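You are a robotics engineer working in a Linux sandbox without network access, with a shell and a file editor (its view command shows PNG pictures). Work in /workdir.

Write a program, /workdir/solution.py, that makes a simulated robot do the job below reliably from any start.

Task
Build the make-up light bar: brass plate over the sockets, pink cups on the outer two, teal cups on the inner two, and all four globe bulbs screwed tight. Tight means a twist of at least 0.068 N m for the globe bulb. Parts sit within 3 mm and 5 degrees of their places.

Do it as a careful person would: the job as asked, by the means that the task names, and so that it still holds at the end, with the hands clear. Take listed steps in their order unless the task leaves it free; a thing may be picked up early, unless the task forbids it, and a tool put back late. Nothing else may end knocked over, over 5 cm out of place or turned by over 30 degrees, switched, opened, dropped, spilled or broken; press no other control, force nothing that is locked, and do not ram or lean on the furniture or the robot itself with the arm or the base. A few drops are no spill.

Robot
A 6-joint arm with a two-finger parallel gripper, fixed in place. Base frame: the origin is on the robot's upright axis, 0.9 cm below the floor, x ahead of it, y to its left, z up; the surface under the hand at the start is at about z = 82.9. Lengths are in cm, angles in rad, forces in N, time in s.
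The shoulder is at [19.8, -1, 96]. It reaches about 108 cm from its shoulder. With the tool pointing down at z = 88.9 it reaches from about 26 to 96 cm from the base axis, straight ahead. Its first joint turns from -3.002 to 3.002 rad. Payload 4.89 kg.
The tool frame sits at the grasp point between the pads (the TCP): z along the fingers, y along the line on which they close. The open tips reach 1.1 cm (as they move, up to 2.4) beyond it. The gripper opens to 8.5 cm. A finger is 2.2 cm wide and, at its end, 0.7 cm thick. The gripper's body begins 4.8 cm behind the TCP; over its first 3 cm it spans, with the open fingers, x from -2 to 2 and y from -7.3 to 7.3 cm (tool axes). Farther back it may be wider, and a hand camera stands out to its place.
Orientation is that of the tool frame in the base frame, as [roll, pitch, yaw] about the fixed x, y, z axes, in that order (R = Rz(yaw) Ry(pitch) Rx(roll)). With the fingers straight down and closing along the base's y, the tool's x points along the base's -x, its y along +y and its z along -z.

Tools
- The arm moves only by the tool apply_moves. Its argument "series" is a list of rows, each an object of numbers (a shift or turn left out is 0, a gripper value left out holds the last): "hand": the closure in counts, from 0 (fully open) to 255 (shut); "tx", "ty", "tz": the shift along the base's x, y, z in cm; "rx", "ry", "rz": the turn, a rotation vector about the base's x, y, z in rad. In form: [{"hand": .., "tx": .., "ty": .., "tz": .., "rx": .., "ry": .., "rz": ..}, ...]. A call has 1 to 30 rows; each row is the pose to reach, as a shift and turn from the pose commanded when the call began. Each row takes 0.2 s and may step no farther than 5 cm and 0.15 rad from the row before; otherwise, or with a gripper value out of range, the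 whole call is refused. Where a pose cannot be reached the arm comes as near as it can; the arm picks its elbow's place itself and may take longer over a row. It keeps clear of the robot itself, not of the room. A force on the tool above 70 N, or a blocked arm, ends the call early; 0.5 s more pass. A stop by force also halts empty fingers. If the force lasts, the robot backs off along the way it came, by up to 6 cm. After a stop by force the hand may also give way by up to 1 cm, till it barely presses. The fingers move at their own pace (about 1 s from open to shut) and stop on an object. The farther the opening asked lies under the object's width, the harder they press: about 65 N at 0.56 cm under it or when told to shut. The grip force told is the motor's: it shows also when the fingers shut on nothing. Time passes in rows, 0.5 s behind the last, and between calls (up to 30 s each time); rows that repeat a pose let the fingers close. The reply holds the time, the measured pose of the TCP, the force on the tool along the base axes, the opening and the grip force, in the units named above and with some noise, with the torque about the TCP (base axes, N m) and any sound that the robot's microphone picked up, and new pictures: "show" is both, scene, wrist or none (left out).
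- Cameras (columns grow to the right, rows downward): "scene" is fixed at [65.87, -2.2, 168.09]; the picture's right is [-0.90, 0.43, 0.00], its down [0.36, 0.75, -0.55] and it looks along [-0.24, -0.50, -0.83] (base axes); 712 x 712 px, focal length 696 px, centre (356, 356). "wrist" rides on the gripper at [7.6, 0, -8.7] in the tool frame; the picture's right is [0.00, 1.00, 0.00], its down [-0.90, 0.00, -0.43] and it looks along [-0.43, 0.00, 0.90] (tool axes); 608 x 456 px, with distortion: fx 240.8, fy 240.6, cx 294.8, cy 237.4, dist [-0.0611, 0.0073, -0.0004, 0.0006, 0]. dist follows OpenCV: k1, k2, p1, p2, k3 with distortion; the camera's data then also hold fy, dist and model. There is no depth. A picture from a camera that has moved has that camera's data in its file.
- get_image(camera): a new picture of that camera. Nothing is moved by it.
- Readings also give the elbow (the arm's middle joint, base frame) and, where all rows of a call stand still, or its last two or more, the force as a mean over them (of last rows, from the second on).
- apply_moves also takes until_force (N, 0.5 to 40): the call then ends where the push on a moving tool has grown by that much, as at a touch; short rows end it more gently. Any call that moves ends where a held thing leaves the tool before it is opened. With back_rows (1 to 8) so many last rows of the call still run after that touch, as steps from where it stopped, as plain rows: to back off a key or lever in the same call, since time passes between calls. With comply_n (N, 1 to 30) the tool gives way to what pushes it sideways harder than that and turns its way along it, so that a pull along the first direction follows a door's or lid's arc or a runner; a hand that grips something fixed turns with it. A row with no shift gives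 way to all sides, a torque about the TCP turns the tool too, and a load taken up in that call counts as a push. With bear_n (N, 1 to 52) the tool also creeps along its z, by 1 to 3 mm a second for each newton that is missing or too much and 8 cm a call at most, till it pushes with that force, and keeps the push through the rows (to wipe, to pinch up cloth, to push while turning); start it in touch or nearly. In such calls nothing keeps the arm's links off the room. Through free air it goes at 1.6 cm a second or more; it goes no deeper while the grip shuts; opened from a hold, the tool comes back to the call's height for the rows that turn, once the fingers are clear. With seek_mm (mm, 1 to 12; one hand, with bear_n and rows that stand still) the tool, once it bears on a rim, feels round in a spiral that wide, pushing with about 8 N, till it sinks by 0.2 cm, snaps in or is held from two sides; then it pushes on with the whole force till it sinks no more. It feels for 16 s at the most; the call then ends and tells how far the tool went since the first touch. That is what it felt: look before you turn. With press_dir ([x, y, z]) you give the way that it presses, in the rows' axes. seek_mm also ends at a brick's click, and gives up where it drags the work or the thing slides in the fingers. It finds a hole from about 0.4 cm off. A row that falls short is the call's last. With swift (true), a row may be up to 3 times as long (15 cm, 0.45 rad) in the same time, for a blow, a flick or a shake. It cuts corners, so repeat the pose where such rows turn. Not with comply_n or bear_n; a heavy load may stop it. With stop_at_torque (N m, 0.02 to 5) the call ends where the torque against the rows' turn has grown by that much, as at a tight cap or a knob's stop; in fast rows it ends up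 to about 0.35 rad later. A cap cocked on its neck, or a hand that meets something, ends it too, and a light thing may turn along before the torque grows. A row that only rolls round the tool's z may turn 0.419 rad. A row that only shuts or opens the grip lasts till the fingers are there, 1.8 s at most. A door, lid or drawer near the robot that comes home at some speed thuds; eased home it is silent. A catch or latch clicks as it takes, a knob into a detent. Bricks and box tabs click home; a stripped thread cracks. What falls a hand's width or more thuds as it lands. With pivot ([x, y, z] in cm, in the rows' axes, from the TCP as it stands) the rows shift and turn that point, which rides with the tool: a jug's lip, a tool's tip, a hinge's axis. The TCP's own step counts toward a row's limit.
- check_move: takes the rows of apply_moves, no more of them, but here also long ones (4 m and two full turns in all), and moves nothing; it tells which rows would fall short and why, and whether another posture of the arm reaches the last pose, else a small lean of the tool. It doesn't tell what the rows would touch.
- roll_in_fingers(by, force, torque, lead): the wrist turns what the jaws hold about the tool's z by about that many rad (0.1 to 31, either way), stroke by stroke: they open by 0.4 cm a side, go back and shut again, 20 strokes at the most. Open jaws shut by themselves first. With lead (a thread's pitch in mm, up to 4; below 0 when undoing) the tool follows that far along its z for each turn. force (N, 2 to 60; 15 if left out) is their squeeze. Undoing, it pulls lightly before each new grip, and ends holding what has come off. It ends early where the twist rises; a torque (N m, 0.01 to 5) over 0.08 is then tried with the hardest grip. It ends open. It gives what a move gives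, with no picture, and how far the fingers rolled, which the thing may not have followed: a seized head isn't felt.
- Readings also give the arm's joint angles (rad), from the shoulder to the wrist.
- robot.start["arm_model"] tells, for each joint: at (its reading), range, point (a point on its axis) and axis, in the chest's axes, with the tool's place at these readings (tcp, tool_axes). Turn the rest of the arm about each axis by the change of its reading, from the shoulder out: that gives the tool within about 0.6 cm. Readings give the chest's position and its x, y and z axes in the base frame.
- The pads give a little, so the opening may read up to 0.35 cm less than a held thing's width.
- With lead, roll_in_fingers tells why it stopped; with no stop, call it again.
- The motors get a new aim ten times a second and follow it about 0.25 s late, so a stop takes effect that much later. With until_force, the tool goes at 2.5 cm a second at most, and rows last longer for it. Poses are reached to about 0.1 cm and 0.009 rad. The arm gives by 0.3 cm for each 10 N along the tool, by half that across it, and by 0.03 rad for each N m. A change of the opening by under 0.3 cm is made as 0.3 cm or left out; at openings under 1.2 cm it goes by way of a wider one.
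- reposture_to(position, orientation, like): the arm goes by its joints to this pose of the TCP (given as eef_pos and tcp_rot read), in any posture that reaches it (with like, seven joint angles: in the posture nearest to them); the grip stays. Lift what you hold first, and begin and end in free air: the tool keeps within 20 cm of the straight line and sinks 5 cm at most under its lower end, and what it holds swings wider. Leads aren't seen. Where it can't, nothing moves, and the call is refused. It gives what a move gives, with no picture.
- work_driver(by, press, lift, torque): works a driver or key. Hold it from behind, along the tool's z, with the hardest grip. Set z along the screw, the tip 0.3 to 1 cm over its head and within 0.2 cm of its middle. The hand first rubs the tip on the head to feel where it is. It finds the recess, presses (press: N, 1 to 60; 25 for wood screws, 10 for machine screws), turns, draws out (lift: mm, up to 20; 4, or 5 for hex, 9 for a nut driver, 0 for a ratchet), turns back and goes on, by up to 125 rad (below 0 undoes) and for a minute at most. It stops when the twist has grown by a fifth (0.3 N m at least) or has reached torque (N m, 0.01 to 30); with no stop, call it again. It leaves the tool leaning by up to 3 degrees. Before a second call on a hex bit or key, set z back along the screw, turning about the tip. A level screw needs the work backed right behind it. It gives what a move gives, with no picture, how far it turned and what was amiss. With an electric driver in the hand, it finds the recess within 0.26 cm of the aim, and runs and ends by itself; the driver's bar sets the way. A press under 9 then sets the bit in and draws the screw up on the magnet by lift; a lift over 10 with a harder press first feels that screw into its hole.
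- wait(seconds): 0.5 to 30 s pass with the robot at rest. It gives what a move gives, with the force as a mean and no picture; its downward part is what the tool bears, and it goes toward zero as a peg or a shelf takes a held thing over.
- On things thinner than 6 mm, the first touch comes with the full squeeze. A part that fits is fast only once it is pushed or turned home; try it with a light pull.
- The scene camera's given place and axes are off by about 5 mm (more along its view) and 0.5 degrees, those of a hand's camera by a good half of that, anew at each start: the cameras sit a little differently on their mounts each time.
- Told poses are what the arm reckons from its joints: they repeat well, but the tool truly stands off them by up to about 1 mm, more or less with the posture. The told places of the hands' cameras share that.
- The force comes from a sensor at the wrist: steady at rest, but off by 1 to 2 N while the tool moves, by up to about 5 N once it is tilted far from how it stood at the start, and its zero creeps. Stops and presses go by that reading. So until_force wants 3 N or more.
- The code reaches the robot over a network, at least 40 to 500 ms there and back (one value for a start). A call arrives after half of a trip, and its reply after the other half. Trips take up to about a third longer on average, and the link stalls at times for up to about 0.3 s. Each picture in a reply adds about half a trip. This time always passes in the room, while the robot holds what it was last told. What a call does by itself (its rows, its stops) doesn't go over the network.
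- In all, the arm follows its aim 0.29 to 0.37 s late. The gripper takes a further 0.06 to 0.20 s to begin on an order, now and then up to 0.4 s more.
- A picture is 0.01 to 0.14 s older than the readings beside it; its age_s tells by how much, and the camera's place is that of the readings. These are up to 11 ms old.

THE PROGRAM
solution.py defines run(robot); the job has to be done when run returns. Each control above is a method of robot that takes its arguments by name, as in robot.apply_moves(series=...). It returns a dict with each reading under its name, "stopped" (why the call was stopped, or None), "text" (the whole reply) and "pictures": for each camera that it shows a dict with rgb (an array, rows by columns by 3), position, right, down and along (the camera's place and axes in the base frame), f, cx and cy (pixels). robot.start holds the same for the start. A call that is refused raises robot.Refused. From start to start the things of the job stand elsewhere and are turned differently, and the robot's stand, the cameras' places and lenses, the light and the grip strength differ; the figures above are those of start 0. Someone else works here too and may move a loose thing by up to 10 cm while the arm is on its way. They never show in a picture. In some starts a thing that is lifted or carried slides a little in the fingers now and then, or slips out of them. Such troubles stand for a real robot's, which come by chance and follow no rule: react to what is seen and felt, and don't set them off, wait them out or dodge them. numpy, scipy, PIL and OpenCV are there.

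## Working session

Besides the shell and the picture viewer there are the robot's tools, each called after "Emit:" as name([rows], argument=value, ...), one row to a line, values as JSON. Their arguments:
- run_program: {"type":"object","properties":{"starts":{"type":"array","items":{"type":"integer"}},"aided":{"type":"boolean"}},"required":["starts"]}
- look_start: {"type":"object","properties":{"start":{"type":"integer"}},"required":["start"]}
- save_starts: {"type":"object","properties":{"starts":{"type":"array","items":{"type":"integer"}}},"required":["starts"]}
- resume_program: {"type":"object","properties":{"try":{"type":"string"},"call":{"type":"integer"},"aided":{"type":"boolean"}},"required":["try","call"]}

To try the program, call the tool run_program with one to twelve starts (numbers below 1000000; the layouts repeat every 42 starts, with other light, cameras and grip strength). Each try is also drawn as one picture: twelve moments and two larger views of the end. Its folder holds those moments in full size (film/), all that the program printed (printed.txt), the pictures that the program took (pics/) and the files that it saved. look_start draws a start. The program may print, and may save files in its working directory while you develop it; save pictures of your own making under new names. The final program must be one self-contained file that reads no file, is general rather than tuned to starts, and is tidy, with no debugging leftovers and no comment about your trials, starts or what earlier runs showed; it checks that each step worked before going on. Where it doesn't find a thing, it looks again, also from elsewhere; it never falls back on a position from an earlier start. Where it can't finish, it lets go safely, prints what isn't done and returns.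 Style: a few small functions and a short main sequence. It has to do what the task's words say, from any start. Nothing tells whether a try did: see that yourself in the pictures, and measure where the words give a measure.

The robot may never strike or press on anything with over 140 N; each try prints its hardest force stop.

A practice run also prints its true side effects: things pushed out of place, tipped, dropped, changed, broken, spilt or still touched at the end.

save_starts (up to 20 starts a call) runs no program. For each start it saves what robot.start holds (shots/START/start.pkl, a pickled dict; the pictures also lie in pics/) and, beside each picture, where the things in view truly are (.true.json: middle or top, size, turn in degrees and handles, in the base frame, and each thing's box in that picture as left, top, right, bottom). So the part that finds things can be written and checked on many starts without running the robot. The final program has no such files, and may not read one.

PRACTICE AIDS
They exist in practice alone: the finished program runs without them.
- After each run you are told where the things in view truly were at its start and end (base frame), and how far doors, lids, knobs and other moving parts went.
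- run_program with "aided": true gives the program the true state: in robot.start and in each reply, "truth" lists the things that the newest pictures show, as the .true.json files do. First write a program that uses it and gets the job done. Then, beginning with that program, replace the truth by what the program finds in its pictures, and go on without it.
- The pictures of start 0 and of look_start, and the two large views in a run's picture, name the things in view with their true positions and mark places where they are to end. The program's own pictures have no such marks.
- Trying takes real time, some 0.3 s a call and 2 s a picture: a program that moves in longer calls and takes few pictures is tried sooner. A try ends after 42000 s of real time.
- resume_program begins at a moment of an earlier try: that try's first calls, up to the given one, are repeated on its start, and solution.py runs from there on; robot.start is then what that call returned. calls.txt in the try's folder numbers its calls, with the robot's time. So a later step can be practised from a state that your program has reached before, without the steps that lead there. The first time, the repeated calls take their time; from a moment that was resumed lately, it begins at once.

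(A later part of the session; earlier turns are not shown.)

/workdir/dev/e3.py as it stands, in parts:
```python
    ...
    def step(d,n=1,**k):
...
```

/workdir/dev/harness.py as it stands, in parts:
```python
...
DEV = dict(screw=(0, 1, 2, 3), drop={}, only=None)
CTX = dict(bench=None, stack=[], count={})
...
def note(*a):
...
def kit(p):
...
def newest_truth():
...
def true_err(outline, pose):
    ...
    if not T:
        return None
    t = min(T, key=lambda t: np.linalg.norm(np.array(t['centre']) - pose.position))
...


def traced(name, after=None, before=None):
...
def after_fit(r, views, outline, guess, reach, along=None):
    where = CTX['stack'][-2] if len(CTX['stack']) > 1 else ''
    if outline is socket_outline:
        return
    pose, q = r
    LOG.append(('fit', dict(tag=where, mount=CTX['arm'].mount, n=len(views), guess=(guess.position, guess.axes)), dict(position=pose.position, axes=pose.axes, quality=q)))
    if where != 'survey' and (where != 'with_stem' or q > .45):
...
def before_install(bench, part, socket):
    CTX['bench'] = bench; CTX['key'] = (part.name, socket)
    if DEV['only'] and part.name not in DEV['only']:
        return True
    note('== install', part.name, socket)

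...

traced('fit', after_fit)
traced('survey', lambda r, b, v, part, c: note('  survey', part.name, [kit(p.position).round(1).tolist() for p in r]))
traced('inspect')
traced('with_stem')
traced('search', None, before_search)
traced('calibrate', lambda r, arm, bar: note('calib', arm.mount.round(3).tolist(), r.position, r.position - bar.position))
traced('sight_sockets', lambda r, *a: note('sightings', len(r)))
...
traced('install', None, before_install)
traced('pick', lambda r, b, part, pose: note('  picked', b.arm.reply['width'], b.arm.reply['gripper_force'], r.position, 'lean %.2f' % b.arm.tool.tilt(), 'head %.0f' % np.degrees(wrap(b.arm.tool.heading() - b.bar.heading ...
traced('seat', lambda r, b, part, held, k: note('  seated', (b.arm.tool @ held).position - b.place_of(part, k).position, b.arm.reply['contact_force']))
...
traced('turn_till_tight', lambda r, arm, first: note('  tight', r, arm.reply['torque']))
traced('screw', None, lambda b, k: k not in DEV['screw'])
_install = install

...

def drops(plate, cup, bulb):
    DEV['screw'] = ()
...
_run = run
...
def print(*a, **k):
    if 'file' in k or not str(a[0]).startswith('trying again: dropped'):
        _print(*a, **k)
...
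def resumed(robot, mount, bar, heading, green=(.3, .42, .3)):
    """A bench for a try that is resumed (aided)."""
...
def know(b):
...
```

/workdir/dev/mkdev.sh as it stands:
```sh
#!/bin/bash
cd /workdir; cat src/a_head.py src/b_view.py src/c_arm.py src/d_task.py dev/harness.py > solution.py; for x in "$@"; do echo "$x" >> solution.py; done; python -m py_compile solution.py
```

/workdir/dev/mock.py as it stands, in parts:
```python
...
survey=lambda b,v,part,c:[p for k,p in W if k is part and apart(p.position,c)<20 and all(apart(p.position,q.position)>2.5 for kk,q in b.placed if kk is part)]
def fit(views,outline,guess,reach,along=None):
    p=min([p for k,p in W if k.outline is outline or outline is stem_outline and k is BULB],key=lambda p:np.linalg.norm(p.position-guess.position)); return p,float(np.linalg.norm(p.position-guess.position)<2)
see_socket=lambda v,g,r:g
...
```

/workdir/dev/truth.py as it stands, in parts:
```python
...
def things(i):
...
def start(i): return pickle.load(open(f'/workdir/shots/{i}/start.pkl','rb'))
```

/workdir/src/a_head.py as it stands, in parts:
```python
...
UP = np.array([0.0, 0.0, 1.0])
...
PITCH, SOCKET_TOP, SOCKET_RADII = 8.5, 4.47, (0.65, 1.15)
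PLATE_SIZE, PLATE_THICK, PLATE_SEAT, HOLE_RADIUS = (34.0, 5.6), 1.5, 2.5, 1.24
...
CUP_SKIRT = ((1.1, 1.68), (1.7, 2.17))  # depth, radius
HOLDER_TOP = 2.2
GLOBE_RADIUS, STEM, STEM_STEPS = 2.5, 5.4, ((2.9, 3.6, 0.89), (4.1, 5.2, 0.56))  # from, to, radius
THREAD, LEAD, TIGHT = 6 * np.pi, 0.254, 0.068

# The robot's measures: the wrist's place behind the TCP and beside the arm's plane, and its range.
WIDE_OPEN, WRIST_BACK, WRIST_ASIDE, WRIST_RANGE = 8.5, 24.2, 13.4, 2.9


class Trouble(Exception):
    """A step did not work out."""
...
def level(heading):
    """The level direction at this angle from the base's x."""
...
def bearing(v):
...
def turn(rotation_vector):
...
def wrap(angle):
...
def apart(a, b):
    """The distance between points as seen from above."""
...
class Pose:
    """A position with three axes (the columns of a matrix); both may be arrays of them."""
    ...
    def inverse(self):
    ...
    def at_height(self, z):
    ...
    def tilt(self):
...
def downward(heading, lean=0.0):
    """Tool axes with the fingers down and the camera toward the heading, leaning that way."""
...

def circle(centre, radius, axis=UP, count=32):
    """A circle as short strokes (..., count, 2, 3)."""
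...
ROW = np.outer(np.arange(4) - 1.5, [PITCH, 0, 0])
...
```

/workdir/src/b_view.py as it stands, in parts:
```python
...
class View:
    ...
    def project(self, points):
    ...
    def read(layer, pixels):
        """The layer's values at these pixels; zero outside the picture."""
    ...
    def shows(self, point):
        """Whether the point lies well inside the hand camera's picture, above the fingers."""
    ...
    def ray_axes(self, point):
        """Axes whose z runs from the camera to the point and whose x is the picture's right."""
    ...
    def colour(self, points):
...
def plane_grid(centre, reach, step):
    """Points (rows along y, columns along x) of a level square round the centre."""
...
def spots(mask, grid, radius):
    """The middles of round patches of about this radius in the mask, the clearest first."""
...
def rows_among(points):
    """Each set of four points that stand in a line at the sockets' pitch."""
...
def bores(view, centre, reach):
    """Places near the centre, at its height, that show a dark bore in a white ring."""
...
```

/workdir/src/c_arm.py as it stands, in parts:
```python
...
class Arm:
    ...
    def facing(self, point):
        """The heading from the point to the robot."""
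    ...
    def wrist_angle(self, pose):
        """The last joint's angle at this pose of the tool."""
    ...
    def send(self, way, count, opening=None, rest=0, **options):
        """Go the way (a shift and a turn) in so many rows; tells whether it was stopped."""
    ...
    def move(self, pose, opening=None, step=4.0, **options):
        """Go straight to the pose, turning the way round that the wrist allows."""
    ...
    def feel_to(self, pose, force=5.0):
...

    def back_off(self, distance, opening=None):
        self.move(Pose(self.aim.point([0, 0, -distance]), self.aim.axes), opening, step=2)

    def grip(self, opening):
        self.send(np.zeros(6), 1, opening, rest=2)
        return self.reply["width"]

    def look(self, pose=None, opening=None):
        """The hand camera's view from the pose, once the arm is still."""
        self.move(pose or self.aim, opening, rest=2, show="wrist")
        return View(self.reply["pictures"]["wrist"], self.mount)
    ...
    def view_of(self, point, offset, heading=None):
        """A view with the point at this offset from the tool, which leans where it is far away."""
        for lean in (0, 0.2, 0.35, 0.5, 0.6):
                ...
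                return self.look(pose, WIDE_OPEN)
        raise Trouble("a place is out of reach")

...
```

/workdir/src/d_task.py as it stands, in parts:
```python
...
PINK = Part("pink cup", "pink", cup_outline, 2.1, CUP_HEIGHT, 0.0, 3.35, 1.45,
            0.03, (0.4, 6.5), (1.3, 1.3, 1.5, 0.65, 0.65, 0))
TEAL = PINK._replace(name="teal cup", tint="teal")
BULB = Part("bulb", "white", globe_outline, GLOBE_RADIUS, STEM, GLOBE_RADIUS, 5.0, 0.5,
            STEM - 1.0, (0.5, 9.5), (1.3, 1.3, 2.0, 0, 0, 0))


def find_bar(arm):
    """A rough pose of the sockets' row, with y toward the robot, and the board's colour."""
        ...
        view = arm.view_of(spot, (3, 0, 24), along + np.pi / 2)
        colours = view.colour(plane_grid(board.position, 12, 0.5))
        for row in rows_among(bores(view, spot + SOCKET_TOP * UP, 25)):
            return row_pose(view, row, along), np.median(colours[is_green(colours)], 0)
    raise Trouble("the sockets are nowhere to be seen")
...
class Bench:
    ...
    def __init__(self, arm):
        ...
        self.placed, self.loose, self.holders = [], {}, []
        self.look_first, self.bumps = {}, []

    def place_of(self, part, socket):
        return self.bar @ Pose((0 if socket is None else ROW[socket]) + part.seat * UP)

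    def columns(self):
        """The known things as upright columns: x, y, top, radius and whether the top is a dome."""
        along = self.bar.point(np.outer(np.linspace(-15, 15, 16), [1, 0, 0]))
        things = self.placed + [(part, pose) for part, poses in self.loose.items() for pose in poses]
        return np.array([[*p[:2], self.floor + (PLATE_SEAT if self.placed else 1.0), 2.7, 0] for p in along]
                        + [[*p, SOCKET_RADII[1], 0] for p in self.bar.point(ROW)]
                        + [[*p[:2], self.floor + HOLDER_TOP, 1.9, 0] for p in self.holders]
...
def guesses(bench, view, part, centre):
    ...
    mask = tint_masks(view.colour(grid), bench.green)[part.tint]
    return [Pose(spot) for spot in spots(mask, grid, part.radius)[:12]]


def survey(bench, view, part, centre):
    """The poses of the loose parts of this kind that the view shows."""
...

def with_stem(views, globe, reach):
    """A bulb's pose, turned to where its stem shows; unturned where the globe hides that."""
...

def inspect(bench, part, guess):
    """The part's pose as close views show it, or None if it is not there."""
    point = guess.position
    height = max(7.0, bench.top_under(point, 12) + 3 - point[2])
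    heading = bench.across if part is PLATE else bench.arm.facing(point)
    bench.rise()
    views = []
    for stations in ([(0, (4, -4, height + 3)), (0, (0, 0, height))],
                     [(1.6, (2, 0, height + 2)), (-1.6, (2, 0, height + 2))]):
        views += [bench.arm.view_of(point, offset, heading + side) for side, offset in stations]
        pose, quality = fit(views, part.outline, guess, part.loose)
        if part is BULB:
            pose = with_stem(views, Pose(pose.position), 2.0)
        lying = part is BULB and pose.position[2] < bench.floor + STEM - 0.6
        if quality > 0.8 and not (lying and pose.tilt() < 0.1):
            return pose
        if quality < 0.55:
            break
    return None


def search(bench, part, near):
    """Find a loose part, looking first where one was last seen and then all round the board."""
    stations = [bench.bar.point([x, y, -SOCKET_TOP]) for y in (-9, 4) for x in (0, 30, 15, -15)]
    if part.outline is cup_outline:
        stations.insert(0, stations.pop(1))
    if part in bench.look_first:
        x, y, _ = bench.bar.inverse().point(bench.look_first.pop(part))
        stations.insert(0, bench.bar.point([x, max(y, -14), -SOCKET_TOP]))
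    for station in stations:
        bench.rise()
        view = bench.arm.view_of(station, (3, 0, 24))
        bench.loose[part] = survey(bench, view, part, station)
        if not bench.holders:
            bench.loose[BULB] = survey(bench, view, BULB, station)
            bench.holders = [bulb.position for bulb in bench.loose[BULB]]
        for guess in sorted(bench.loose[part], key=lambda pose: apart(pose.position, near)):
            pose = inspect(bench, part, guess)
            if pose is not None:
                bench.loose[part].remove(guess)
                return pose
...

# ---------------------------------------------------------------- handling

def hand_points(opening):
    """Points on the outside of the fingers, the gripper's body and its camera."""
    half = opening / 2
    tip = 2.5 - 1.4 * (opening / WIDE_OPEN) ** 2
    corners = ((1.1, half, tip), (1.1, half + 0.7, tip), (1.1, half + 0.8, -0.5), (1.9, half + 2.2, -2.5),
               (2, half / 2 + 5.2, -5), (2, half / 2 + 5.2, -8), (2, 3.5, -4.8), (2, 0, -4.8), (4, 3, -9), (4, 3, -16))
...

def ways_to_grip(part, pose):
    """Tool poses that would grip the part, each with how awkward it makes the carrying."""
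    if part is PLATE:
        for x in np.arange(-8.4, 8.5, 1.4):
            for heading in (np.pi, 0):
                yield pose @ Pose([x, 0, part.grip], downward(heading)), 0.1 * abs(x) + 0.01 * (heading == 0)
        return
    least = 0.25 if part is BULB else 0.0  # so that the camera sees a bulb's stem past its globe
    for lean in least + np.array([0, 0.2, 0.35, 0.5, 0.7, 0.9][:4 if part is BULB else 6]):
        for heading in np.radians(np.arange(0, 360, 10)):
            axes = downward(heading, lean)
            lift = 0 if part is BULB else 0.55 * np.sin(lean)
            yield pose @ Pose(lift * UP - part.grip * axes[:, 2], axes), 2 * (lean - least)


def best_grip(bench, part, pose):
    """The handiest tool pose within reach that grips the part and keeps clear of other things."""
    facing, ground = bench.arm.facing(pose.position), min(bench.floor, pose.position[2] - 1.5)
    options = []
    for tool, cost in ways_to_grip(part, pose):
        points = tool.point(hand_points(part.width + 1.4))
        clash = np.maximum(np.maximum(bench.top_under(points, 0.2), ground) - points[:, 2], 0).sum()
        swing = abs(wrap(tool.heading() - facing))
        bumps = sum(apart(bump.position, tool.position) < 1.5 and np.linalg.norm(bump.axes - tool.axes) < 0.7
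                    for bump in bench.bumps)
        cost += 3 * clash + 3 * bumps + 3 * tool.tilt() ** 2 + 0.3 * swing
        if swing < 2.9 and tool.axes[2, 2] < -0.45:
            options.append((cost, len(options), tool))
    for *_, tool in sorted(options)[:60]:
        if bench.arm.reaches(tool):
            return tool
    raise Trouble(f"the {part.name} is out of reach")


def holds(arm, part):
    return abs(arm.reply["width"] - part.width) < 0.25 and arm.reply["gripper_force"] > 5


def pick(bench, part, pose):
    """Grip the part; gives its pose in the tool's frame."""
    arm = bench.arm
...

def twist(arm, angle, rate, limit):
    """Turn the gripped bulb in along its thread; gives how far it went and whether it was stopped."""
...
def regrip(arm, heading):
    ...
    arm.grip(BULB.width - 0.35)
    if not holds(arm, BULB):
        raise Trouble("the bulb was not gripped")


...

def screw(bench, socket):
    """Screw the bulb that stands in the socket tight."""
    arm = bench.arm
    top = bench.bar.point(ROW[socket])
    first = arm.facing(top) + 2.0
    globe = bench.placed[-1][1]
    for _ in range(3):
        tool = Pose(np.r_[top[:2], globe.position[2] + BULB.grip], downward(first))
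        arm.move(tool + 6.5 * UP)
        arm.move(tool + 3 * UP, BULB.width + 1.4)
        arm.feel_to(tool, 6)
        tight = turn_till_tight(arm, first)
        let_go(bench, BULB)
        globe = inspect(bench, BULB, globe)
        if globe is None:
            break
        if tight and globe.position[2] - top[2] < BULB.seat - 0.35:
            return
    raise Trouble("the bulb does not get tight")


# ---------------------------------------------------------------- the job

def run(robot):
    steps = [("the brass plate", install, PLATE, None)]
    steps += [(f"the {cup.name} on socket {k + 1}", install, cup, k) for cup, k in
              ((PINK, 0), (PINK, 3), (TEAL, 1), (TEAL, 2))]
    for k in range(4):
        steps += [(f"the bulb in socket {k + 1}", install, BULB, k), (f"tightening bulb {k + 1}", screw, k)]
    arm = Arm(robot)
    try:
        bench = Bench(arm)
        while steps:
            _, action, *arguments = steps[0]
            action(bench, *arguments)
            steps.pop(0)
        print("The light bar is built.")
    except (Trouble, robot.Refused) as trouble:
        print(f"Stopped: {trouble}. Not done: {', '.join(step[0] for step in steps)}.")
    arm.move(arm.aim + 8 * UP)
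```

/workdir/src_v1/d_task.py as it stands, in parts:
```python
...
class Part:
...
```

View /workdir/dev/m1.png

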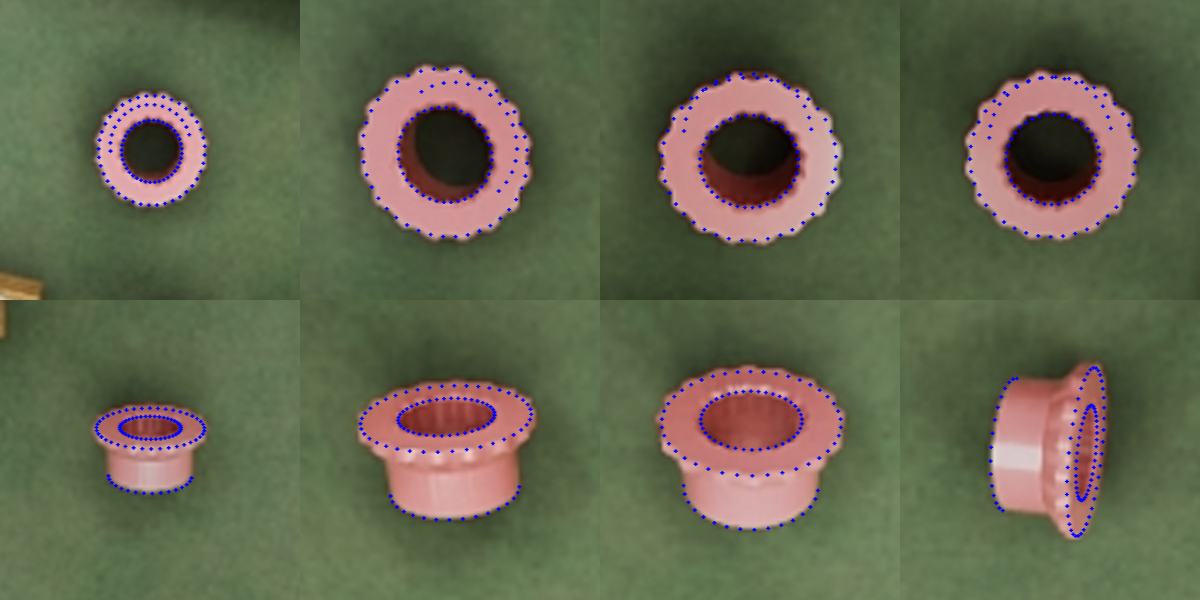

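```bash
cd /workdir && cp -r src src_v2 && python - <<'E'
p='src/c_arm.py'; s=open(p).read()
s=s.replace('''        """A view with the point at this offset from the tool, which leans where it is far away."""''','''        """A view with the point at this offset from the tool, which leans to reach; else None."""''')
s=s.replace('''        raise Trouble("a place is out of reach")''','''        return None''')
s=s.replace('''    def back_off(self, distance, opening=None):
        self.move(Pose(self.aim.point([0, 0, -distance]), self.aim.axes), opening, step=2)

''','')
s=s.replace('''        self.send(np.zeros(6), 1, opening, rest=2)
        return self.reply["width"]
''','''        self.send(np.zeros(6), 1, opening, rest=2)

    def holds(self, width=None):
        """Whether the fingers press on something, of this width if one is given."""
        return self.reply["gripper_force"] > 5 and (width is None or abs(self.reply["width"] - width) < 0.25)
''')
open(p,'w').write(s)

p='src/d_task.py'; s=open(p).read()
def rep(a,b,c=1):
    global s
    assert a in s,a
    s=s.replace(a,b)
def between(a,b,new):
    global s
    i=s.index(a); j=s.index(b,i) if b else len(s)
    s=s[:i]+new+s[j:]
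rep("(1.3, 1.3, 1.5, 0.65, 0.65, 0))","(1.3, 1.3, 1.5, 0.75, 0.75, 0))")
rep('''(1.3, 1.3, 2.0, 0, 0, 0))
''','''(1.3, 1.3, 2.0, 0, 0, 0))
CUPS = (PINK, TEAL)
GOOD_FIT = 0.8
''')
rep('''        colours = view.colour(plane_grid(board.position, 12, 0.5))
        for row in rows_among(bores(view, spot + SOCKET_TOP * UP, 25)):
''','''        for row in rows_among(bores(view, spot + SOCKET_TOP * UP, 25)) if view else []:
            colours = view.colour(plane_grid(board.position, 12, 0.5))
''')
rep("self.floor + (PLATE_SEAT if self.placed else 1.0), 2.7","self.floor + PLATE_SEAT, 2.7")
rep('''        self.look_first, self.bumps = {}, []
''','''        self.look_first, self.bumps = {}, []

    def spot(self, x, y):
        """A point on the board: x along the bar from its middle, y toward the robot."""
        return self.bar.point([x, y, -SOCKET_TOP])

    def covers(self, point, margin=0.0):
        """Whether the point is on the board or on the free table before and beside it."""
        x, y, _ = self.bar.inverse().point(point)
        return -32 - margin < x < 56 + margin and y > -24 - margin
''')
between("def survey(","def with_stem",'''def locate(views, part, guess, reach, along=None):
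    """The part's pose near the guess and how well it fits; a cup may have fallen over."""
    if part not in CUPS:
        return fit(views, part.outline, guess, reach, along)
    middle = guess.point(-UP)
    fits = [fit(views, cup_outline, Pose(middle + UP), reach, along)]
    if fits[0][1] < GOOD_FIT:
        for axes in turn([(np.pi, 0, 0), *CUP_LIES * level(np.arange(6) * np.pi / 3)]):
            fits.append(fit(views, cup_outline, Pose(middle + axes[:, 2], axes), reach[:3] + (0.6,) * 3, along))
    return max(fits, key=lambda result: result[1])


def survey(bench, view, part, centre):
    """The poses of the loose parts of this kind that the view shows."""
    found = []
    for guess in guesses(bench, view, part, centre):
        reach, axes = part.loose, None
        if part is not PLATE:
            axes = view.ray_axes(guess.position)
            reach = (1.0, 1.0, np.ptp(part.heights) / 2 / abs(axes[2, 2])) + reach[3:]
        pose, quality = locate([view], part, guess, reach, axes)
        known = found + [place for kind, place in bench.placed if kind is part]
        is_new = all(np.linalg.norm(pose.position - other.position) > 2.5 for other in known)
        if quality > GOOD_FIT and is_new and bench.covers(pose.position):
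            found.append(pose)
    return found


''')
rep("return [Pose(spot) for spot in spots(mask, grid, part.radius)[:12]]","return [Pose(spot) for spot in spots(mask, grid, part.radius) if bench.covers(spot, 2)][:12]")
between("def inspect(","# ---------------------------------------------------------------- handling",'''def inspect(bench, part, guess):
    """The part's pose as close views show it, or None if it is not there."""
    point = guess.position
    height = max(7.0, bench.top_under(point, 12) + 3 - point[2])
    heading = bench.across if part is PLATE else bench.arm.facing(point)
    bench.rise()
    views = []
    for stations in ([(0, (4, -4, height + 3)), (0, (0, 0, height))],
                     [(1.6, (2, 0, height + 2)), (-1.6, (2, 0, height + 2))]):
        views += filter(None, [bench.arm.view_of(point, offset, heading + side) for side, offset in stations])
        pose, quality = locate(views, part, guess, part.loose) if views else (None, 0)
        if quality < 0.55:
            break
        if part is BULB:
            pose = with_stem(views, Pose(pose.position), 3.0)
        lying = part is BULB and pose.position[2] < bench.floor + STEM - 0.6
        if quality > GOOD_FIT and not (lying and pose.tilt() < 0.1):
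            return pose if pose.tilt() > 0.08 else Pose(pose.position, turn(pose.heading() * UP))
    return None


def search(bench, part, near):
    """Find a loose part, looking first where one was last left and then all round the board."""
    stations = [bench.spot(x, y) for y in (-9, 4, 15) for x in (0, 30, 15, -15)]
    if part in CUPS:
        stations.insert(0, stations.pop(1))
    if part in bench.look_first:
        x, y, _ = bench.bar.inverse().point(bench.look_first.pop(part))
        stations.insert(0, bench.spot(x, max(y, -14)))
    for station in stations:
        bench.rise()
        view = bench.arm.view_of(station, (3, 0, 24))
        if view is None:
            continue
        bench.loose[part] = survey(bench, view, part, station)
        if not bench.holders:
            bench.loose[BULB] = survey(bench, view, BULB, station)
            bench.holders = [bulb.position for bulb in bench.loose[BULB]]
        for guess in sorted(bench.loose[part], key=lambda pose: apart(pose.position, near)):
            pose = inspect(bench, part, guess)
            if pose is not None:
                bench.loose[part].remove(guess)
                return pose
    raise Trouble(f"no {part.name} is to be seen")


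''')
between("def ways_to_grip(","def twist(",'''def ways_to_grip(part, pose):
    """Tool poses that would grip the part, each with how awkward it makes the carrying."""
    if part is PLATE:
        for x in np.arange(-8.4, 8.5, 1.4):
            for heading in (np.pi, 0):
                yield pose @ Pose([x, 0, part.grip], downward(heading)), 0.1 * abs(x)
        return
    for heading in np.radians(np.arange(0, 360, 10)):
        if part is BULB:  # leaning, so that the camera sees the stem; or with the tips, just to shift it
            for lean in (0.25, 0.45, 0.6, 0.75):
                yield pose @ aimed(0 * UP, heading, lean, part.grip), 2 * lean
            yield aimed(pose.position, heading, 0, tip_length(part.width) + 0.1), 4
        elif pose.tilt() < 1.2:
            for lean in (0, 0.2, 0.35, 0.5, 0.7, 0.9):
                yield pose @ aimed(0.55 * np.sin(lean) * UP, heading, lean, part.grip), 2 * lean
        else:  # a fallen cup is taken by its skirt, to tip it up in steps
            for back, cost in ((0.55, 0), (0, 3)):
                yield pose @ aimed(-1.85 * UP, heading, pose.tilt() - back, 1.1), cost


def best_grip(bench, part, pose):
    """The handiest tool pose within reach that grips the part and keeps clear of other things."""
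    ground = min(bench.floor, pose.position[2] - 1.5)
    options = []
    for tool, cost in ways_to_grip(part, pose):
        lean = np.pi - tool.tilt()
        if lean < 1.1:
            points = tool.point(hand_points(part.width + PLAY))
            clash = np.maximum(np.maximum(bench.top_under(points, 0.2), ground) - points[:, 2], 0).sum()
            bumps = sum(np.linalg.norm(bump.position - tool.position) < 1.3
                        and np.linalg.norm(bump.axes - tool.axes) < 0.7 for bump in bench.bumps)
            options.append((cost + 3 * (clash + bumps + lean ** 2) + 0.3 * abs(bench.arm.wrist_angle(tool)), tool))
    for _, tool in sorted(options, key=lambda option: option[0])[:90]:
        if bench.arm.reaches(tool):
            return tool
    raise Trouble(f"the {part.name} is out of reach")


def approach(arm, tool, opening):
    """Come down to the pose, the last bit along the fingers; tells whether the hand got there."""
    before = tool @ Pose(-3 * UP)
    arm.move(arm.aim + 8 * np.sin(tool.tilt()) * UP)
    arm.move(before.at_height(max(arm.aim.position[2], before.position[2])), opening)
    touched = arm.feel_to(before, 6) or arm.feel_to(tool, 6)
    return not touched or np.linalg.norm(arm.tool.position - tool.position) < 0.4


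def pick(bench, part, pose, tool):
    """Grip the part with the hand at this pose; gives the part's pose in the tool's frame."""
    arm = bench.arm
    if not approach(arm, tool, part.width + PLAY):
        bench.bumps.append(tool)
        raise Trouble(f"something is in the way round the {part.name}")
    held = arm.tool.inverse() @ pose
    arm.grip(part.width - 0.4)
    check_hold(arm, part)
    return Pose(held.position * [1, 0, 1], held.axes)


def check_hold(arm, part):
    if not arm.holds(part.width):
        raise Trouble(f"the {part.name} is not in the fingers")


def in_hand(arm, part, held, view):
    """The held part's pose in the tool's frame, corrected if the view shows that it has slid."""
    before = arm.tool @ held
    turns = (0, 0, 0) if part is BULB else (0.03, 0.4, 0.03)
    pose, quality = fit([view], part.outline, before, (1.0, 0.15, 1.0) + turns, arm.tool.axes)
    if part is BULB:
        pose = with_stem([view], pose, 0.4)
    marks = ROW[1:3] if part is PLATE else np.outer([0, -part.below], UP)
    shift = np.linalg.norm(view.project(pose.point(marks)) - view.project(before.point(marks)), axis=1).max()
    return arm.tool.inverse() @ pose if quality > 0.6 and shift > 2.5 else held


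def tool_for(bench, part, held, place):
    """The tool pose that has the held part at the place; a round part may be turned any way."""
    if part is PLATE:
        return place @ held.inverse()
    axes = downward(bench.across)
    axes = Rotation.align_vectors([UP], [axes @ held.axes[:, 2]])[0].as_matrix() @ axes
    return Pose(place.position - axes @ held.position, axes)


def tool_for_shifting(bench, part, held):
    """The tool pose that lays the held part on the board's free end, handier than it lay."""
    lean = np.clip(np.pi - held.tilt() - (BULB_LIES if part is BULB else 0), 0, 0.7)
    roll = np.clip(-bearing(-held.axes[:, 2]), -2.2, 2.2)
    axes = downward(bench.across, lean) @ turn(roll * UP)
    return Pose(bench.spot(24, -7) - axes @ held.position, axes)


def carry(bench, part, held, tool):
    """Lift the part over what stands on the way and take the hand to above this pose."""
    arm = bench.arm
    now, goal = arm.tool @ held, tool @ held
    ends = 1.2 * ROW if part is PLATE else 0 * ROW
    top = bench.top_under(np.linspace(now.point(ends), goal.point(ends), 30), part.radius + 0.8).max()
    height = max(max(top, bench.bar.position[2]) + part.below + 1.3, now.position[2] + 2)
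    arm.move(arm.aim + 2 * UP, step=0.7)
    arm.move(arm.aim + (height - now.position[2] - 2) * UP, step=2)
    check_hold(arm, part)
    arm.move(tool + (height - goal.position[2]) * UP, step=2.5)
    check_hold(arm, part)


def set_down(bench, part, held, tool):
    carry(bench, part, held, tool)
    bench.arm.feel_to(tool + -0.3 * UP, 4)


def seat(bench, part, held, socket):
    """Lower the held part onto its socket (the plate: onto all four); tells whether it went home."""
    arm = bench.arm
    for _ in range(3):
        aside = (0 if part is PLATE else -8) * level(bench.across)
        carry(bench, part, held, tool_for(bench, part, held, bench.place_of(part, socket) + aside))
        view = arm.look()
        held = in_hand(arm, part, held, view)
        if part is not PLATE:
            expected = bench.bar.point(ROW[socket])
            top = see_socket(view, expected, 1.0) if view.shows(expected) else None
            bench.bar += 0 if top is None else top - expected
        home = tool_for(bench, part, held, bench.place_of(part, socket))
        arm.move(home + (part.below - part.seat + 0.9) * UP, step=2)
        arm.feel_to(home + -0.5 * UP)
        if arm.holds(part.width) and arm.tool.position[2] > home.position[2] + 0.5:
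            arm.send(np.zeros(6), 4, bear_n=8, seek_mm=5, press_dir=[0, 0, -1])
            arm.feel_to(arm.aim.at_height(home.position[2] - 0.5))
        if not arm.holds(part.width) or arm.tool.position[2] < home.position[2] + 0.5:
            return True
    return False


def let_go(bench):
    """Open the fingers a little, draw them back and rise."""
    arm = bench.arm
    if arm.holds():
        arm.grip(arm.reply["width"] + PLAY)
    arm.move(arm.aim @ Pose(-4 * UP), step=2)
    bench.rise()


def pull_clear(bench, plate):
    """Dip the shut fingers' corner into a hole of the plate and draw it away from the bar."""
    arm = bench.arm
    hole = max(plate.point(ROW[1:3]), key=lambda point: point @ level(bench.across))
    corner = Pose([-1.1, 0, -tip_length(0)])
    approach(arm, Pose(hole - UP, downward(bench.across, 0.4)) @ corner, 0)
    arm.feel_to(arm.aim + 0.1 * UP + -3 * level(bench.across), 20)


def sits(bench, part, socket):
    """Look whether the part sits at its place, and note it if so."""
    place = bench.place_of(part, socket)
    pose = inspect(bench, part, place)
    if pose is None or np.linalg.norm(pose.position - place.position) > 0.6 or pose.tilt() > 0.15:
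        return False
    bench.placed.append((part, pose))
    bench.look_first.pop(part, None)
    return True


def bring(bench, part, socket, pose):
    """Take the part to its socket, or else lay it handier; tells whether it went home."""
    from_bar = bench.bar.inverse().point(pose.position)
    if part is PLATE and -7 < from_bar[1] < 0 and from_bar[2] < part.seat - 0.5:
        pull_clear(bench, pose)
        return False
    if part in CUPS and pose.tilt() >= 1.2:
        part = part._replace(width=2 * part.radius)
    tool = best_grip(bench, part, pose)
    held = pick(bench, part, pose, tool)
    if np.pi - held.tilt() > 1.0:
        tool = tool_for_shifting(bench, part, held)
    elif seat(bench, part, held, socket):
        return True
    set_down(bench, part, held, tool)
    return False


def install(bench, part, socket):
    """Fetch a part and put it on its socket; tells whether it is seen to sit there."""
    pose = search(bench, part, bench.place_of(part, socket).position)
    try:
        went_home = bring(bench, part, socket, pose)
    finally:
        bench.look_first[part] = bench.arm.tool.position
    let_go(bench)
    return went_home and sits(bench, part, socket)


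''')
rep('''def hand_points(opening):''','''def tip_length(opening):
    """How far the finger tips reach beyond the TCP."""
    return 2.5 - 1.4 * (opening / WIDE_OPEN) ** 2


def hand_points(opening):''')
rep('''    half = opening / 2
    tip = 2.5 - 1.4 * (opening / WIDE_OPEN) ** 2
''','''    half, tip = opening / 2, tip_length(opening)
''')
rep('''    if not holds(arm, BULB):
        raise Trouble("the bulb was not gripped")
''','''    check_hold(arm, BULB)
''')
between("def screw(",None,'''def screw(bench, socket):
    """Screw in the bulb that was placed last; tells whether it is felt tight and seen sunk."""
    arm = bench.arm
    top, globe = bench.bar.point(ROW[socket]), bench.placed[-1][1]
    first = arm.facing(top) + 2.0
    if not approach(arm, aimed(np.r_[top[:2], globe.position[2]], first, 0, BULB.grip), BULB.width + PLAY):
        raise Trouble("something is in the way round the bulb")
    tight = turn_till_tight(arm, first)
    let_go(bench)
    globe = inspect(bench, BULB, globe)
    return tight and globe is not None and globe.position[2] - top[2] < BULB.seat - 0.35


# ---------------------------------------------------------------- the job

def complete(bench, step, *arguments):
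    """Repeat a step till its own check tells that it is done."""
    arm = bench.arm
    for _ in range(8):
        try:
            if step(bench, *arguments):
                return
        except Trouble as trouble:
            print(f"Trying again: {trouble}.")
            if arm.holds():
                arm.feel_to(arm.aim.at_height(bench.floor), 4)
            let_go(bench)
    raise Trouble("this step does not work out")


def run(robot):
    steps = [("the brass plate", install, PLATE, None)]
    steps += [(f"the {cup.name} on socket {k + 1}", install, cup, k) for cup, k in
              ((PINK, 0), (PINK, 3), (TEAL, 1), (TEAL, 2))]
    for k in range(4):
        steps += [(f"the bulb in socket {k + 1}", install, BULB, k), (f"tightening bulb {k + 1}", screw, k)]
    arm = Arm(robot)
    try:
        bench = Bench(arm)
        while steps:
            complete(bench, *steps[0][1:])
            steps.pop(0)
        print("The light bar is built.")
    except (Trouble, robot.Refused) as trouble:
        print(f"Stopped: {trouble}. Not done: {', '.join(step[0] for step in steps)}.")
        if arm.holds():
            arm.grip(arm.reply["width"] + PLAY)
    arm.feel_to(arm.aim + 6 * UP, 10)
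''')
open(p,'w').write(s)

p='src/a_head.py'; s=open(p).read()
rep("HOLDER_TOP = 2.2\n","HOLDER_TOP = 2.2\nCUP_LIES, BULB_LIES = 1.83, 1.17  # the axis' tilt when lying on the side\n")
rep("8.5, 24.2, 13.4, 2.9\n","8.5, 24.2, 13.4, 2.9\nPLAY = 1.4  # how much wider than a part the fingers open\n")
rep('''def circle(''','''def aimed(point, heading, lean, distance):
    """The tool pose whose fingers point at the point from this distance."""
    return Pose(point, downward(heading, lean)) @ Pose(-distance * UP)


def circle(''')
open(p,'w').write(s)

p='dev/harness.py'; s=open(p).read()
rep("lambda r, b, part, pose: note('  picked'","lambda r, b, part, pose, tool: note('  picked'")
rep("b.arm.tool.tilt(), 'head","(np.pi - b.arm.tool.tilt()), 'slant %.2f' % (np.pi - r.tilt()), 'head")
rep("    where = CTX['stack'][-2] if len(CTX['stack']) > 1 else ''\n    if outline is socket_outline:\n        return\n","    where = CTX['stack'][-2] if len(CTX['stack']) > 1 else ''\n    outline = getattr(outline, 'outline', outline)\n    if outline is socket_outline or where == 'locate':\n        return\n")
rep("traced('fit', after_fit)\n","traced('fit', after_fit)\ntraced('locate', after_fit)\ntraced('set_down', lambda r, b, part, held, tool: note('  SETDOWN', kit((b.arm.tool @ held).position), b.arm.reply['width']))\ntraced('pull_clear', lambda r, b, p: note('  PULLED', kit(b.arm.tool.position), b.arm.reply['contact_force']))\ntraced('approach', lambda r, arm, tool, o: r or note('  BUMP', kit(tool.position), 'short', kit(arm.tool.position) - kit(tool.position), 'lean %.2f' % (np.pi - tool.tilt()), 'head %.0f' % np.degrees(wrap(tool.heading() - CTX['bench'].bar.heading()))))\n")
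between("_install = install","def drops","""_complete = complete


def complete(bench, step, *a):
    if step is screw and a[0] not in DEV['screw'] or step is install and (DEV['only'] and a[0].name not in DEV['only'] or any(k is a[0] and apart(p.position, bench.place_of(*a).position) < 1 for k, p in bench.placed)):
        return
    try:
        _complete(bench, step, *a)
    except Trouble as t:
        if not DEV['drop'] or a[0] is PLATE:
            raise
        print('FAILED', getattr(a[0], 'name', ''), a[-1], t)
        bench.rise()


""")
rep("""    if DEV['only'] and part.name not in DEV['only']:
        return True
""","")
rep("traced('screw', None, lambda b, k: k not in DEV['screw'])","traced('screw')")
rep("'trying again: dropped'","'Trying again'")
s+='''

def carry_on(*a):
    @experiment
    def go(robot):
        global Bench, Arm
        b = resumed(robot, *a); know(b)
        b.loose[BULB] = [Pose(np.array(t['centre']) + 1.45 * UP) for t in newest_truth() if 'globe' in t['name'] and kit(t['centre'])[1] < -8]
        for part in CUPS + (BULB,):
            b.look_first[part] = b.spot(0, -9)
        Bench = lambda arm: b
        Arm = lambda robot: b.arm
        _run(b.arm.robot)
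    return go
'''
open(p,'w').write(s)
E
sed -i "s/^def fit(views/def locate(v,part,g,r,a=None): return fit(v,part.outline,g,r)\ndef fit(views/" dev/mock.py
dev/mkdev.sh && N=600 python dev/mock.py
```

```text
The light bar is built.

259 463   tight True [0, 0, np.float64(0.3)]
267 473 == install bulb 2
281 494   picked 5.0 20 [ 0.  -0.   0.5] lean 0.25 slant 0.25 head 90
287 505   seated [0.   0.   0.03] [0, 0, 0]
320 586   twist 1.150 False 0.04 0.0 [0, 0, 0]
321 588   twist 0.159 True 0.04 0.3 [0, 0, 0]
322 589   tight True [0, 0, np.float64(0.3)]
330 599 == install bulb 3
344 620   picked 5.0 20 [0.  0.  0.5] lean 0.25 slant 0.25 head 100
350 631   seated [0.   0.   0.03] [0, 0, 0]
383 712   twist 1.150 False 0.04 0.0 [0, 0, 0]
384 714   twist 0.159 True 0.04 0.3 [0, 0, 0]
385 716   tight True [0, 0, np.float64(0.3)]

[([0.0, 9.0, 2.6], np.float64(0.0)), ([-12.7, 9.0, 4.6], np.float64(0.0)), ([-4.3, 9.0, 4.6], np.float64(0.0)), ([4.3, 9.0, 4.6], np.float64(0.0)), ([12.8, 9.0, 4.6], np.float64(0.0)), ([12.8, 9.0, 8.1], np.float64(0.0)), ([4.3, 9.0, 8.1], np.float64(0.0)), ([-4.3, 9.0, 8.1], np.float64(0.0)), ([-12.7, 9.0, 8.1], np.float64(0.0))]
```

```bash
cd /workdir && python - <<'E'
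p='src/d_task.py'; s=open(p).read()
i=s.index("    hole = max(plate.point"); j=s.index("def sits(")
s=s[:i]+'''    away = -level(bench.across)
    hole = min(plate.point(ROW[1:3]), key=lambda point: point @ away)
    corner = Pose([-1.1, 0, tip_length(0)])
    approach(arm, Pose(hole + 0.3 * away - 0.8 * UP, downward(bench.across, -0.4)) @ corner.inverse(), 0)
    arm.feel_to(arm.aim + (3 * away + 0.1 * UP), 20)


'''+s[j:]
open(p,'w').write(s)
E
cat > dev/e11.py <<'E'
CFG = {12: ([0.076, 0.06, -0.198, 0.001, -0.002, -0.0], [51.11, 21.36, 87.79], -91.2),
       14: ([0.085, 0.292, 0.375, 0.005, -0.001, 0.0], [29.46, -51.54, 87.91], 177),
       21: ([0.025, -0.188, 0.543, 0.003, -0.001, -0.003], [41.17, 45.66, 87.44], -77.7),
       22: ([0.132, 0.135, 0.282, 0.004, 0.002, 0.003], [30.6, -52.29, 87.08], -180)}
def run(robot):
    s, only = min({201.5: (12, ['pink cup']), 79.2: (21, ['brass plate']), 674.8: (22, ['bulb']), 806.3: (14, ['bulb']), 811: (12, ['bulb']), 878: (21, ['bulb'])}.items(), key=lambda x: abs(x[0] - robot.start['clock']))[1]
    DEV['only'] = only; DEV['screw'] = ()
    carry_on(*CFG[s])(robot)
E
dev/mkdev.sh "$(cat dev/e11.py)"; grep " 811.0 s" runs/021_start12/calls.txt;  grep " 878.0 s" runs/021_start21/calls.txt; sed -n '/ 878.0 /,+8p' runs/021_start21/notes.txt | cut -c1-150
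```

```text
548 811.0 s apply_moves
625 878.0 s apply_moves
798 878.0 TRUTH [('globe', [9.2, -9.3, 4.3], 0), ('globe', [8.0, -3.1, 1.9], 67), ('globe', [-12.7, 9.0, 7.5], 0), ('globe', [-4.2, 9.0, 7.5], 0)]
813 880.9   survey bulb [[9.3, -9.9, 5.3], [9.4, -3.0, 1.4]]
819 887.3   inspect q 1.32 [ 8.99 -2.31  2.44] tilt 0.0 err (array([-1.02,  0.83, -0.94]), 67)
820 887.3   with_stem q 0.81 [ 8.99 -2.31  2.44] tilt 65.9 err (array([-0.  , -0.02, -0.08]), 67)
825 901.4 TROUBLE in pick something is in the way round the bulb
829 906.2 TRUTH [('globe', [9.2, -9.3, 4.3], 0), ('globe', [8.0, -3.1, 1.9], 67), ('globe', [-12.7, 9.0, 7.5], 0), ('globe', [-4.2, 9.0, 7.5], 0)]
844 911.0   survey bulb [[9.2, -9.4, 5.5], [9.1, -2.3, 2.2], [-11.5, -20.2, 7.5]]
850 917.1   inspect q 1.30 [ 8.99 -2.33  2.45] tilt 0.0 err (array([-1.  ,  0.84, -0.93]), 67)
851 917.1   with_stem q 0.82 [ 8.99 -2.33  2.45] tilt 65.8 err (array([ 0.02, -0.01, -0.08]), 67)
```

Emit:
resume_program(try="021_start12", call=129, aided=true)

```text
start 12: the program ran to its end; ended at 613 s after 197 calls; force stops 0; side effects: none; picture: runs/025_start12/film.png
truly, at the start (base frame, cm): brass cover plate middle [60.1, 21.1, 84.1], turned -91.0 degrees; fluted socket cup middle [45.9, 58.4, 83.2], turned 47.0 degrees; fluted socket cup middle [57.7, 54.2, 84.4], turned -91.0 degrees; fluted socket cup middle [70.9, 53.8, 84.4], turned -91.0 degrees; fluted socket cup middle [64.3, 54.0, 84.4], turned -91.0 degrees; globe bulb middle [69.6, 30.0, 87.7], turned -91.0 degrees; globe bulb middle [69.4, 22.0, 87.7], turned -91.0 degrees; globe bulb middle [69.2, 14.0, 87.7], turned -91.0 degrees; globe bulb middle [68.9, 6.0, 87.7], turned -91.0 degrees; light bar base middle [51.1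, 21.3, 85.7], turned -91.0 degrees; light bar work board middle [60.4, 30.8, 83.9], turned -91.0 degrees; nail lamp button middle [86.0, 16.1, 93.1], slid to -0.0 (shut 0.0, open 0.3); curling wand switch middle [58.4, -8.7, 86.6], turned to -0.0 degrees (shut 0.0, open 50.0); wax heat dial middle [74.9, 42.9, 86.2], turned to 0.0 degrees (shut 0.0, open 140.0); nail lamp middle [84.1, 21.7, 87.4], turned -91.0 degrees
truly, at the end (base frame, cm): brass cover plate middle [51.2, 21.2, 85.1], turned -92.0 degrees; fluted socket cup middle [51.5, 34.0, 86.9], turned 6.0 degrees; fluted socket cup middle [57.7, 54.2, 84.4], turned -91.0 degrees; fluted socket cup middle [70.9, 53.8, 84.4], turned -91.0 degrees; fluted socket cup middle [50.8, 8.5, 86.9], turned 124.0 degrees; globe bulb middle [69.6, 30.0, 87.7], turned -91.0 degrees; globe bulb middle [69.4, 22.0, 87.7], turned -91.0 degrees; globe bulb middle [69.2, 14.0, 87.7], turned -91.0 degrees; globe bulb middle [68.9, 6.0, 87.7], turned -91.0 degrees; light bar work board middle [60.4, 30.8, 83.9], turned -91.0 degrees; light bar base middle [51.2, 21.3, 85.7], turned -92.0 degrees; wax heat dial middle [74.9, 42.9, 86.2], turned to 0.0 degrees (shut 0.0, open 140.0); wax warmer middle [83.7, 42.7, 85.9], turned -91.0 degrees; roller heater switch middle [78.0, 57.8, 85.0], turned to -0.0 degrees (shut 0.0, open 50.0); hair dryer middle [66.4, 67.1, 85.8], turned -91.0 degrees; nail lamp button middle [86.0, 16.1, 93.1], slid to -0.0 (shut 0.0, open 0.3)
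truly, parts that move: nail lamp button slides from 0 (shut) to 3 (open) mm: -0 at the start, -0 to -0 on the way, -0 at the end; curling wand switch turns from 0 (shut) to 50 (open) degrees: -0 at the start, -0 to -0 on the way, -0 at the end; wax heat dial turns from 0 (shut) to 140 (open) degrees: 0 at the start, 0 to 0 on the way, 0 at the end; roller heater switch turns from 0 (shut) to 50 (open) degrees: -0 at the start, -0 to -0 on the way, -0 at the end; roller heater lid turns from 0 (shut) to 95 (open) degrees: -0 at the start, -0 to -0 on the way, -0 at the end; hair dryer switch turns from 0 (shut) to 50 (open) degrees: -0 at the start, -0 to -0 on the way, -0 at the end
The light bar is built.
```

Emit:
resume_program(try="021_start21", call=49, aided=true)

```text
start 21: the program ran to its end; ended at 164 s after 50 calls; force stops 0; side effects: none; picture: runs/026_start21/film.png
truly, at the start (base frame, cm): brass cover plate middle [49.9, 47.6, 83.7], turned -78.0 degrees; fluted socket cup middle [28.6, 81.2, 83.5], turned -145.0 degrees; fluted socket cup middle [39.6, 79.1, 84.0], turned -78.0 degrees; fluted socket cup middle [52.5, 82.0, 84.0], turned -78.0 degrees; fluted socket cup middle [46.0, 80.5, 84.0], turned -78.0 degrees; globe bulb middle [56.9, 58.6, 87.3], turned -78.0 degrees; globe bulb middle [58.7, 50.8, 87.3], turned -78.0 degrees; globe bulb middle [60.4, 42.9, 87.3], turned -78.0 degrees; globe bulb middle [62.1, 35.1, 87.3], turned -78.0 degrees; light bar base middle [41.2, 45.7, 85.3], turned -78.0 degrees; light bar work board middle [47.8, 57.1, 83.5], turned -78.0 degrees; curling wand switch middle [55.4, 18.3, 86.2], turned to -0.0 degrees (shut 0.0, open 50.0)
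truly, at the end (base frame, cm): brass cover plate middle [41.1, 45.6, 84.7], turned -78.0 degrees; fluted socket cup middle [28.6, 81.2, 83.5], turned -146.0 degrees; fluted socket cup middle [39.6, 79.1, 84.0], turned -78.0 degrees; fluted socket cup middle [52.5, 82.0, 84.0], turned -78.0 degrees; fluted socket cup middle [46.0, 80.5, 84.0], turned -78.0 degrees; globe bulb middle [56.9, 58.6, 87.3], turned -78.0 degrees; globe bulb middle [58.7, 50.8, 87.3], turned -78.0 degrees; globe bulb middle [60.4, 42.9, 87.3], turned -78.0 degrees; globe bulb middle [62.1, 35.1, 87.3], turned -78.0 degrees; light bar base middle [41.2, 45.7, 85.3], turned -78.0 degrees; light bar work board middle [47.8, 57.1, 83.5], turned -78.0 degrees; curling wand switch middle [55.4, 18.3, 86.2], turned to -0.0 degrees (shut 0.0, open 50.0); wax heat dial middle [59.0, 72.3, 85.8], turned to 0.0 degrees (shut 0.0, open 140.0); nail lamp button middle [76.3, 49.0, 92.7], slid to -0.0 (shut 0.0, open 0.3); nail lamp middle [73.1, 54.0, 87.0], turned -78.0 degrees; rechargeable cell middle [65.7, 20.4, 82.6], turned -58.0 degrees
truly, parts that move: curling wand switch turns from 0 (shut) to 50 (open) degrees: -0 at the start, -0 to -0 on the way, -0 at the end; nail lamp button slides from 0 (shut) to 3 (open) mm: -0 at the start, -0 to -0 on the way, -0 at the end; wax heat dial turns from 0 (shut) to 140 (open) degrees: 0 at the start, 0 to 0 on the way, 0 at the end; roller drawer slides from 0 (shut) to 240 (open) mm: 39 at the start, 39 to 39 on the way, 39 at the end
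The light bar is built.
```

```bash
cd /workdir && cut -c1-150 runs/025_start12/notes.txt | sed 's/array//;s/  */ /g' | head -30;  cut -c1-150 runs/026_start21/notes.txt | sed 's/array//;s/  */ /g' | head -30
```

```text
4 206.2 == install pink cup 0
5 207.3 TRUTH [('flute', [36.9, 15.0, -0.1], 0), ('flute', [33.0, 3.1, 1.1], 0), ('flute', [32.8, -10.1, 1.1], 0), ('flute', [-10.0, -0.7, 1.1], 180)]
12 210.0 survey pink cup [[-10.7, -1.2, 1.1], [-7.3, 14.7, -1.2]]
18 221.6 inspect q 1.06 [-7.37 13.61 0.1 ] tilt 113.3 err (([-13.33, 2.87, -0.58]), 180)
23 239.7 BUMP [-7.82 12.44 1.68] short [-1.28 1.47 3.16] lean 0.69 head -94
23 239.7 TROUBLE in pick something is in the way round the pink cup
23 239.7 TROUBLE in install something is in the way round the pink cup
25 242.2 == install pink cup 0
26 243.2 TRUTH [('flute', [36.9, 15.0, -0.1], 0), ('flute', [33.0, 3.1, 1.1], 0), ('flute', [32.8, -10.1, 1.1], 0), ('flute', [-10.0, -0.7, 1.1], 180)
33 251.5 survey pink cup [[-9.9, 1.1, 4.8], [18.4, -4.1, 0.0]]
39 260.0 inspect q 0.83 [-10.67 -0.69 1.4 ] tilt 148.5 err (([-0.24, -0.23, 1.18]), 180)
45 278.7 picked 4.16 31.8 [-1.61 0. 1.89] lean 0.55 slant 2.04 head 26
49 289.6 SETDOWN [23.93 2.01 2.66] 4.16
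52 293.9 == install pink cup 0
53 294.8 TRUTH [('flute', [36.9, 15.0, -0.1], 0), ('flute', [33.0, 3.1, 1.1], 0), ('flute', [32.8, -10.1, 1.1], 0), ('flute', [24.0, 1.8, 2.0], 105)]
62 298.8 survey pink cup [[24.0, 0.8, 2.0], [36.8, 15.0, 0.9], [41.7, -0.6, 5.3], [46.0, 4.0, 5.5], [3.0, -13.4, 4.2]]
68 312.2 inspect q 0.92 [ 4.31 -13.49 3.54] tilt 110.3 err (([ 15.83, -20.03, 1.91]), 105)
75 331.0 TROUBLE in pick the pink cup is not in the fingers
75 331.0 TROUBLE in install the pink cup is not in the fingers
77 333.3 == install pink cup 0
78 334.3 TRUTH [('flute', [36.9, 15.0, -0.1], 0), ('flute', [33.0, 3.1, 1.1], 0), ('flute', [32.8, -10.1, 1.1], 0), ('flute', [24.0, 1.8, 2.0], 105)]
86 341.4 survey pink cup [[24.8, 2.6, 1.2], [13.4, 13.4, 3.7]]
92 353.7 inspect q 1.31 [14.28 13.43 1.48] tilt 111.5 err (([-10.89, -9.5 , -0.13]), 105)
98 372.7 BUMP [14.35 12.28 3.09] short [-0.01 0.48 0.76] lean 0.55 head -89
98 372.7 TROUBLE in pick something is in the way round the pink cup
98 372.7 TROUBLE in install something is in the way round the pink cup
100 375.1 == install pink cup 0
101 376.0 TRUTH [('flute', [36.9, 15.0, -0.1], 0), ('flute', [33.0, 3.1, 1.1], 0), ('flute', [32.8, -10.1, 1.1], 0), ('flute', [24.0, 1.8, 2.0], 105)]
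110 382.9 survey pink cup [[23.9, 0.9, 2.0], [36.7, 15.1, 1.1], [39.4, 7.1, 0.7]]
116 394.9 inspect q 1.06 [24. 0.8 1.68] tilt 104.4 err (([ 0.05, -0.01, -0.05]), 105)
4 83.5 == install brass plate None
9 86.3 survey brass plate [[0.1, 3.0, 1.4]]
15 92.3 inspect q 1.43 [0.08 2.96 1.42] tilt 0.1 err (([ 0.06, 0.02, -0.06]), 0)
20 107.8 PULLED [-4.13 -0.26 3.48] [-0.5, 0.3, 0.8]
23 112.1 == install brass plate None
24 113.0 TRUTH [('brass', [-0.7, -0.6, 0.7], 0)]
29 116.4 survey brass plate [[-0.7, -0.6, 1.4]]
35 122.3 inspect q 1.38 [-0.71 -0.59 1.43] tilt 0.2 err (([-0.01, 0.01, -0.05]), 0)
41 136.5 picked 5.61 28.0 [-2.76 0. 0.9 ] lean 0.00 slant 0.00 head -176
46 141.9 in_hand q 0.76 [ 0.04 0.02 -0.03] tilt 0.5 err (([ 0.02, -0.02, -0.02]), 0)
48 147.7 seated [-0. 0.01 -0.04] [0.0, 0.7, 1.2]
57 158.3 inspect q 0.86 [-0.01 9.01 2.53] tilt 1.0 err (([0.05, 0.04, 0.05]), 0)
```

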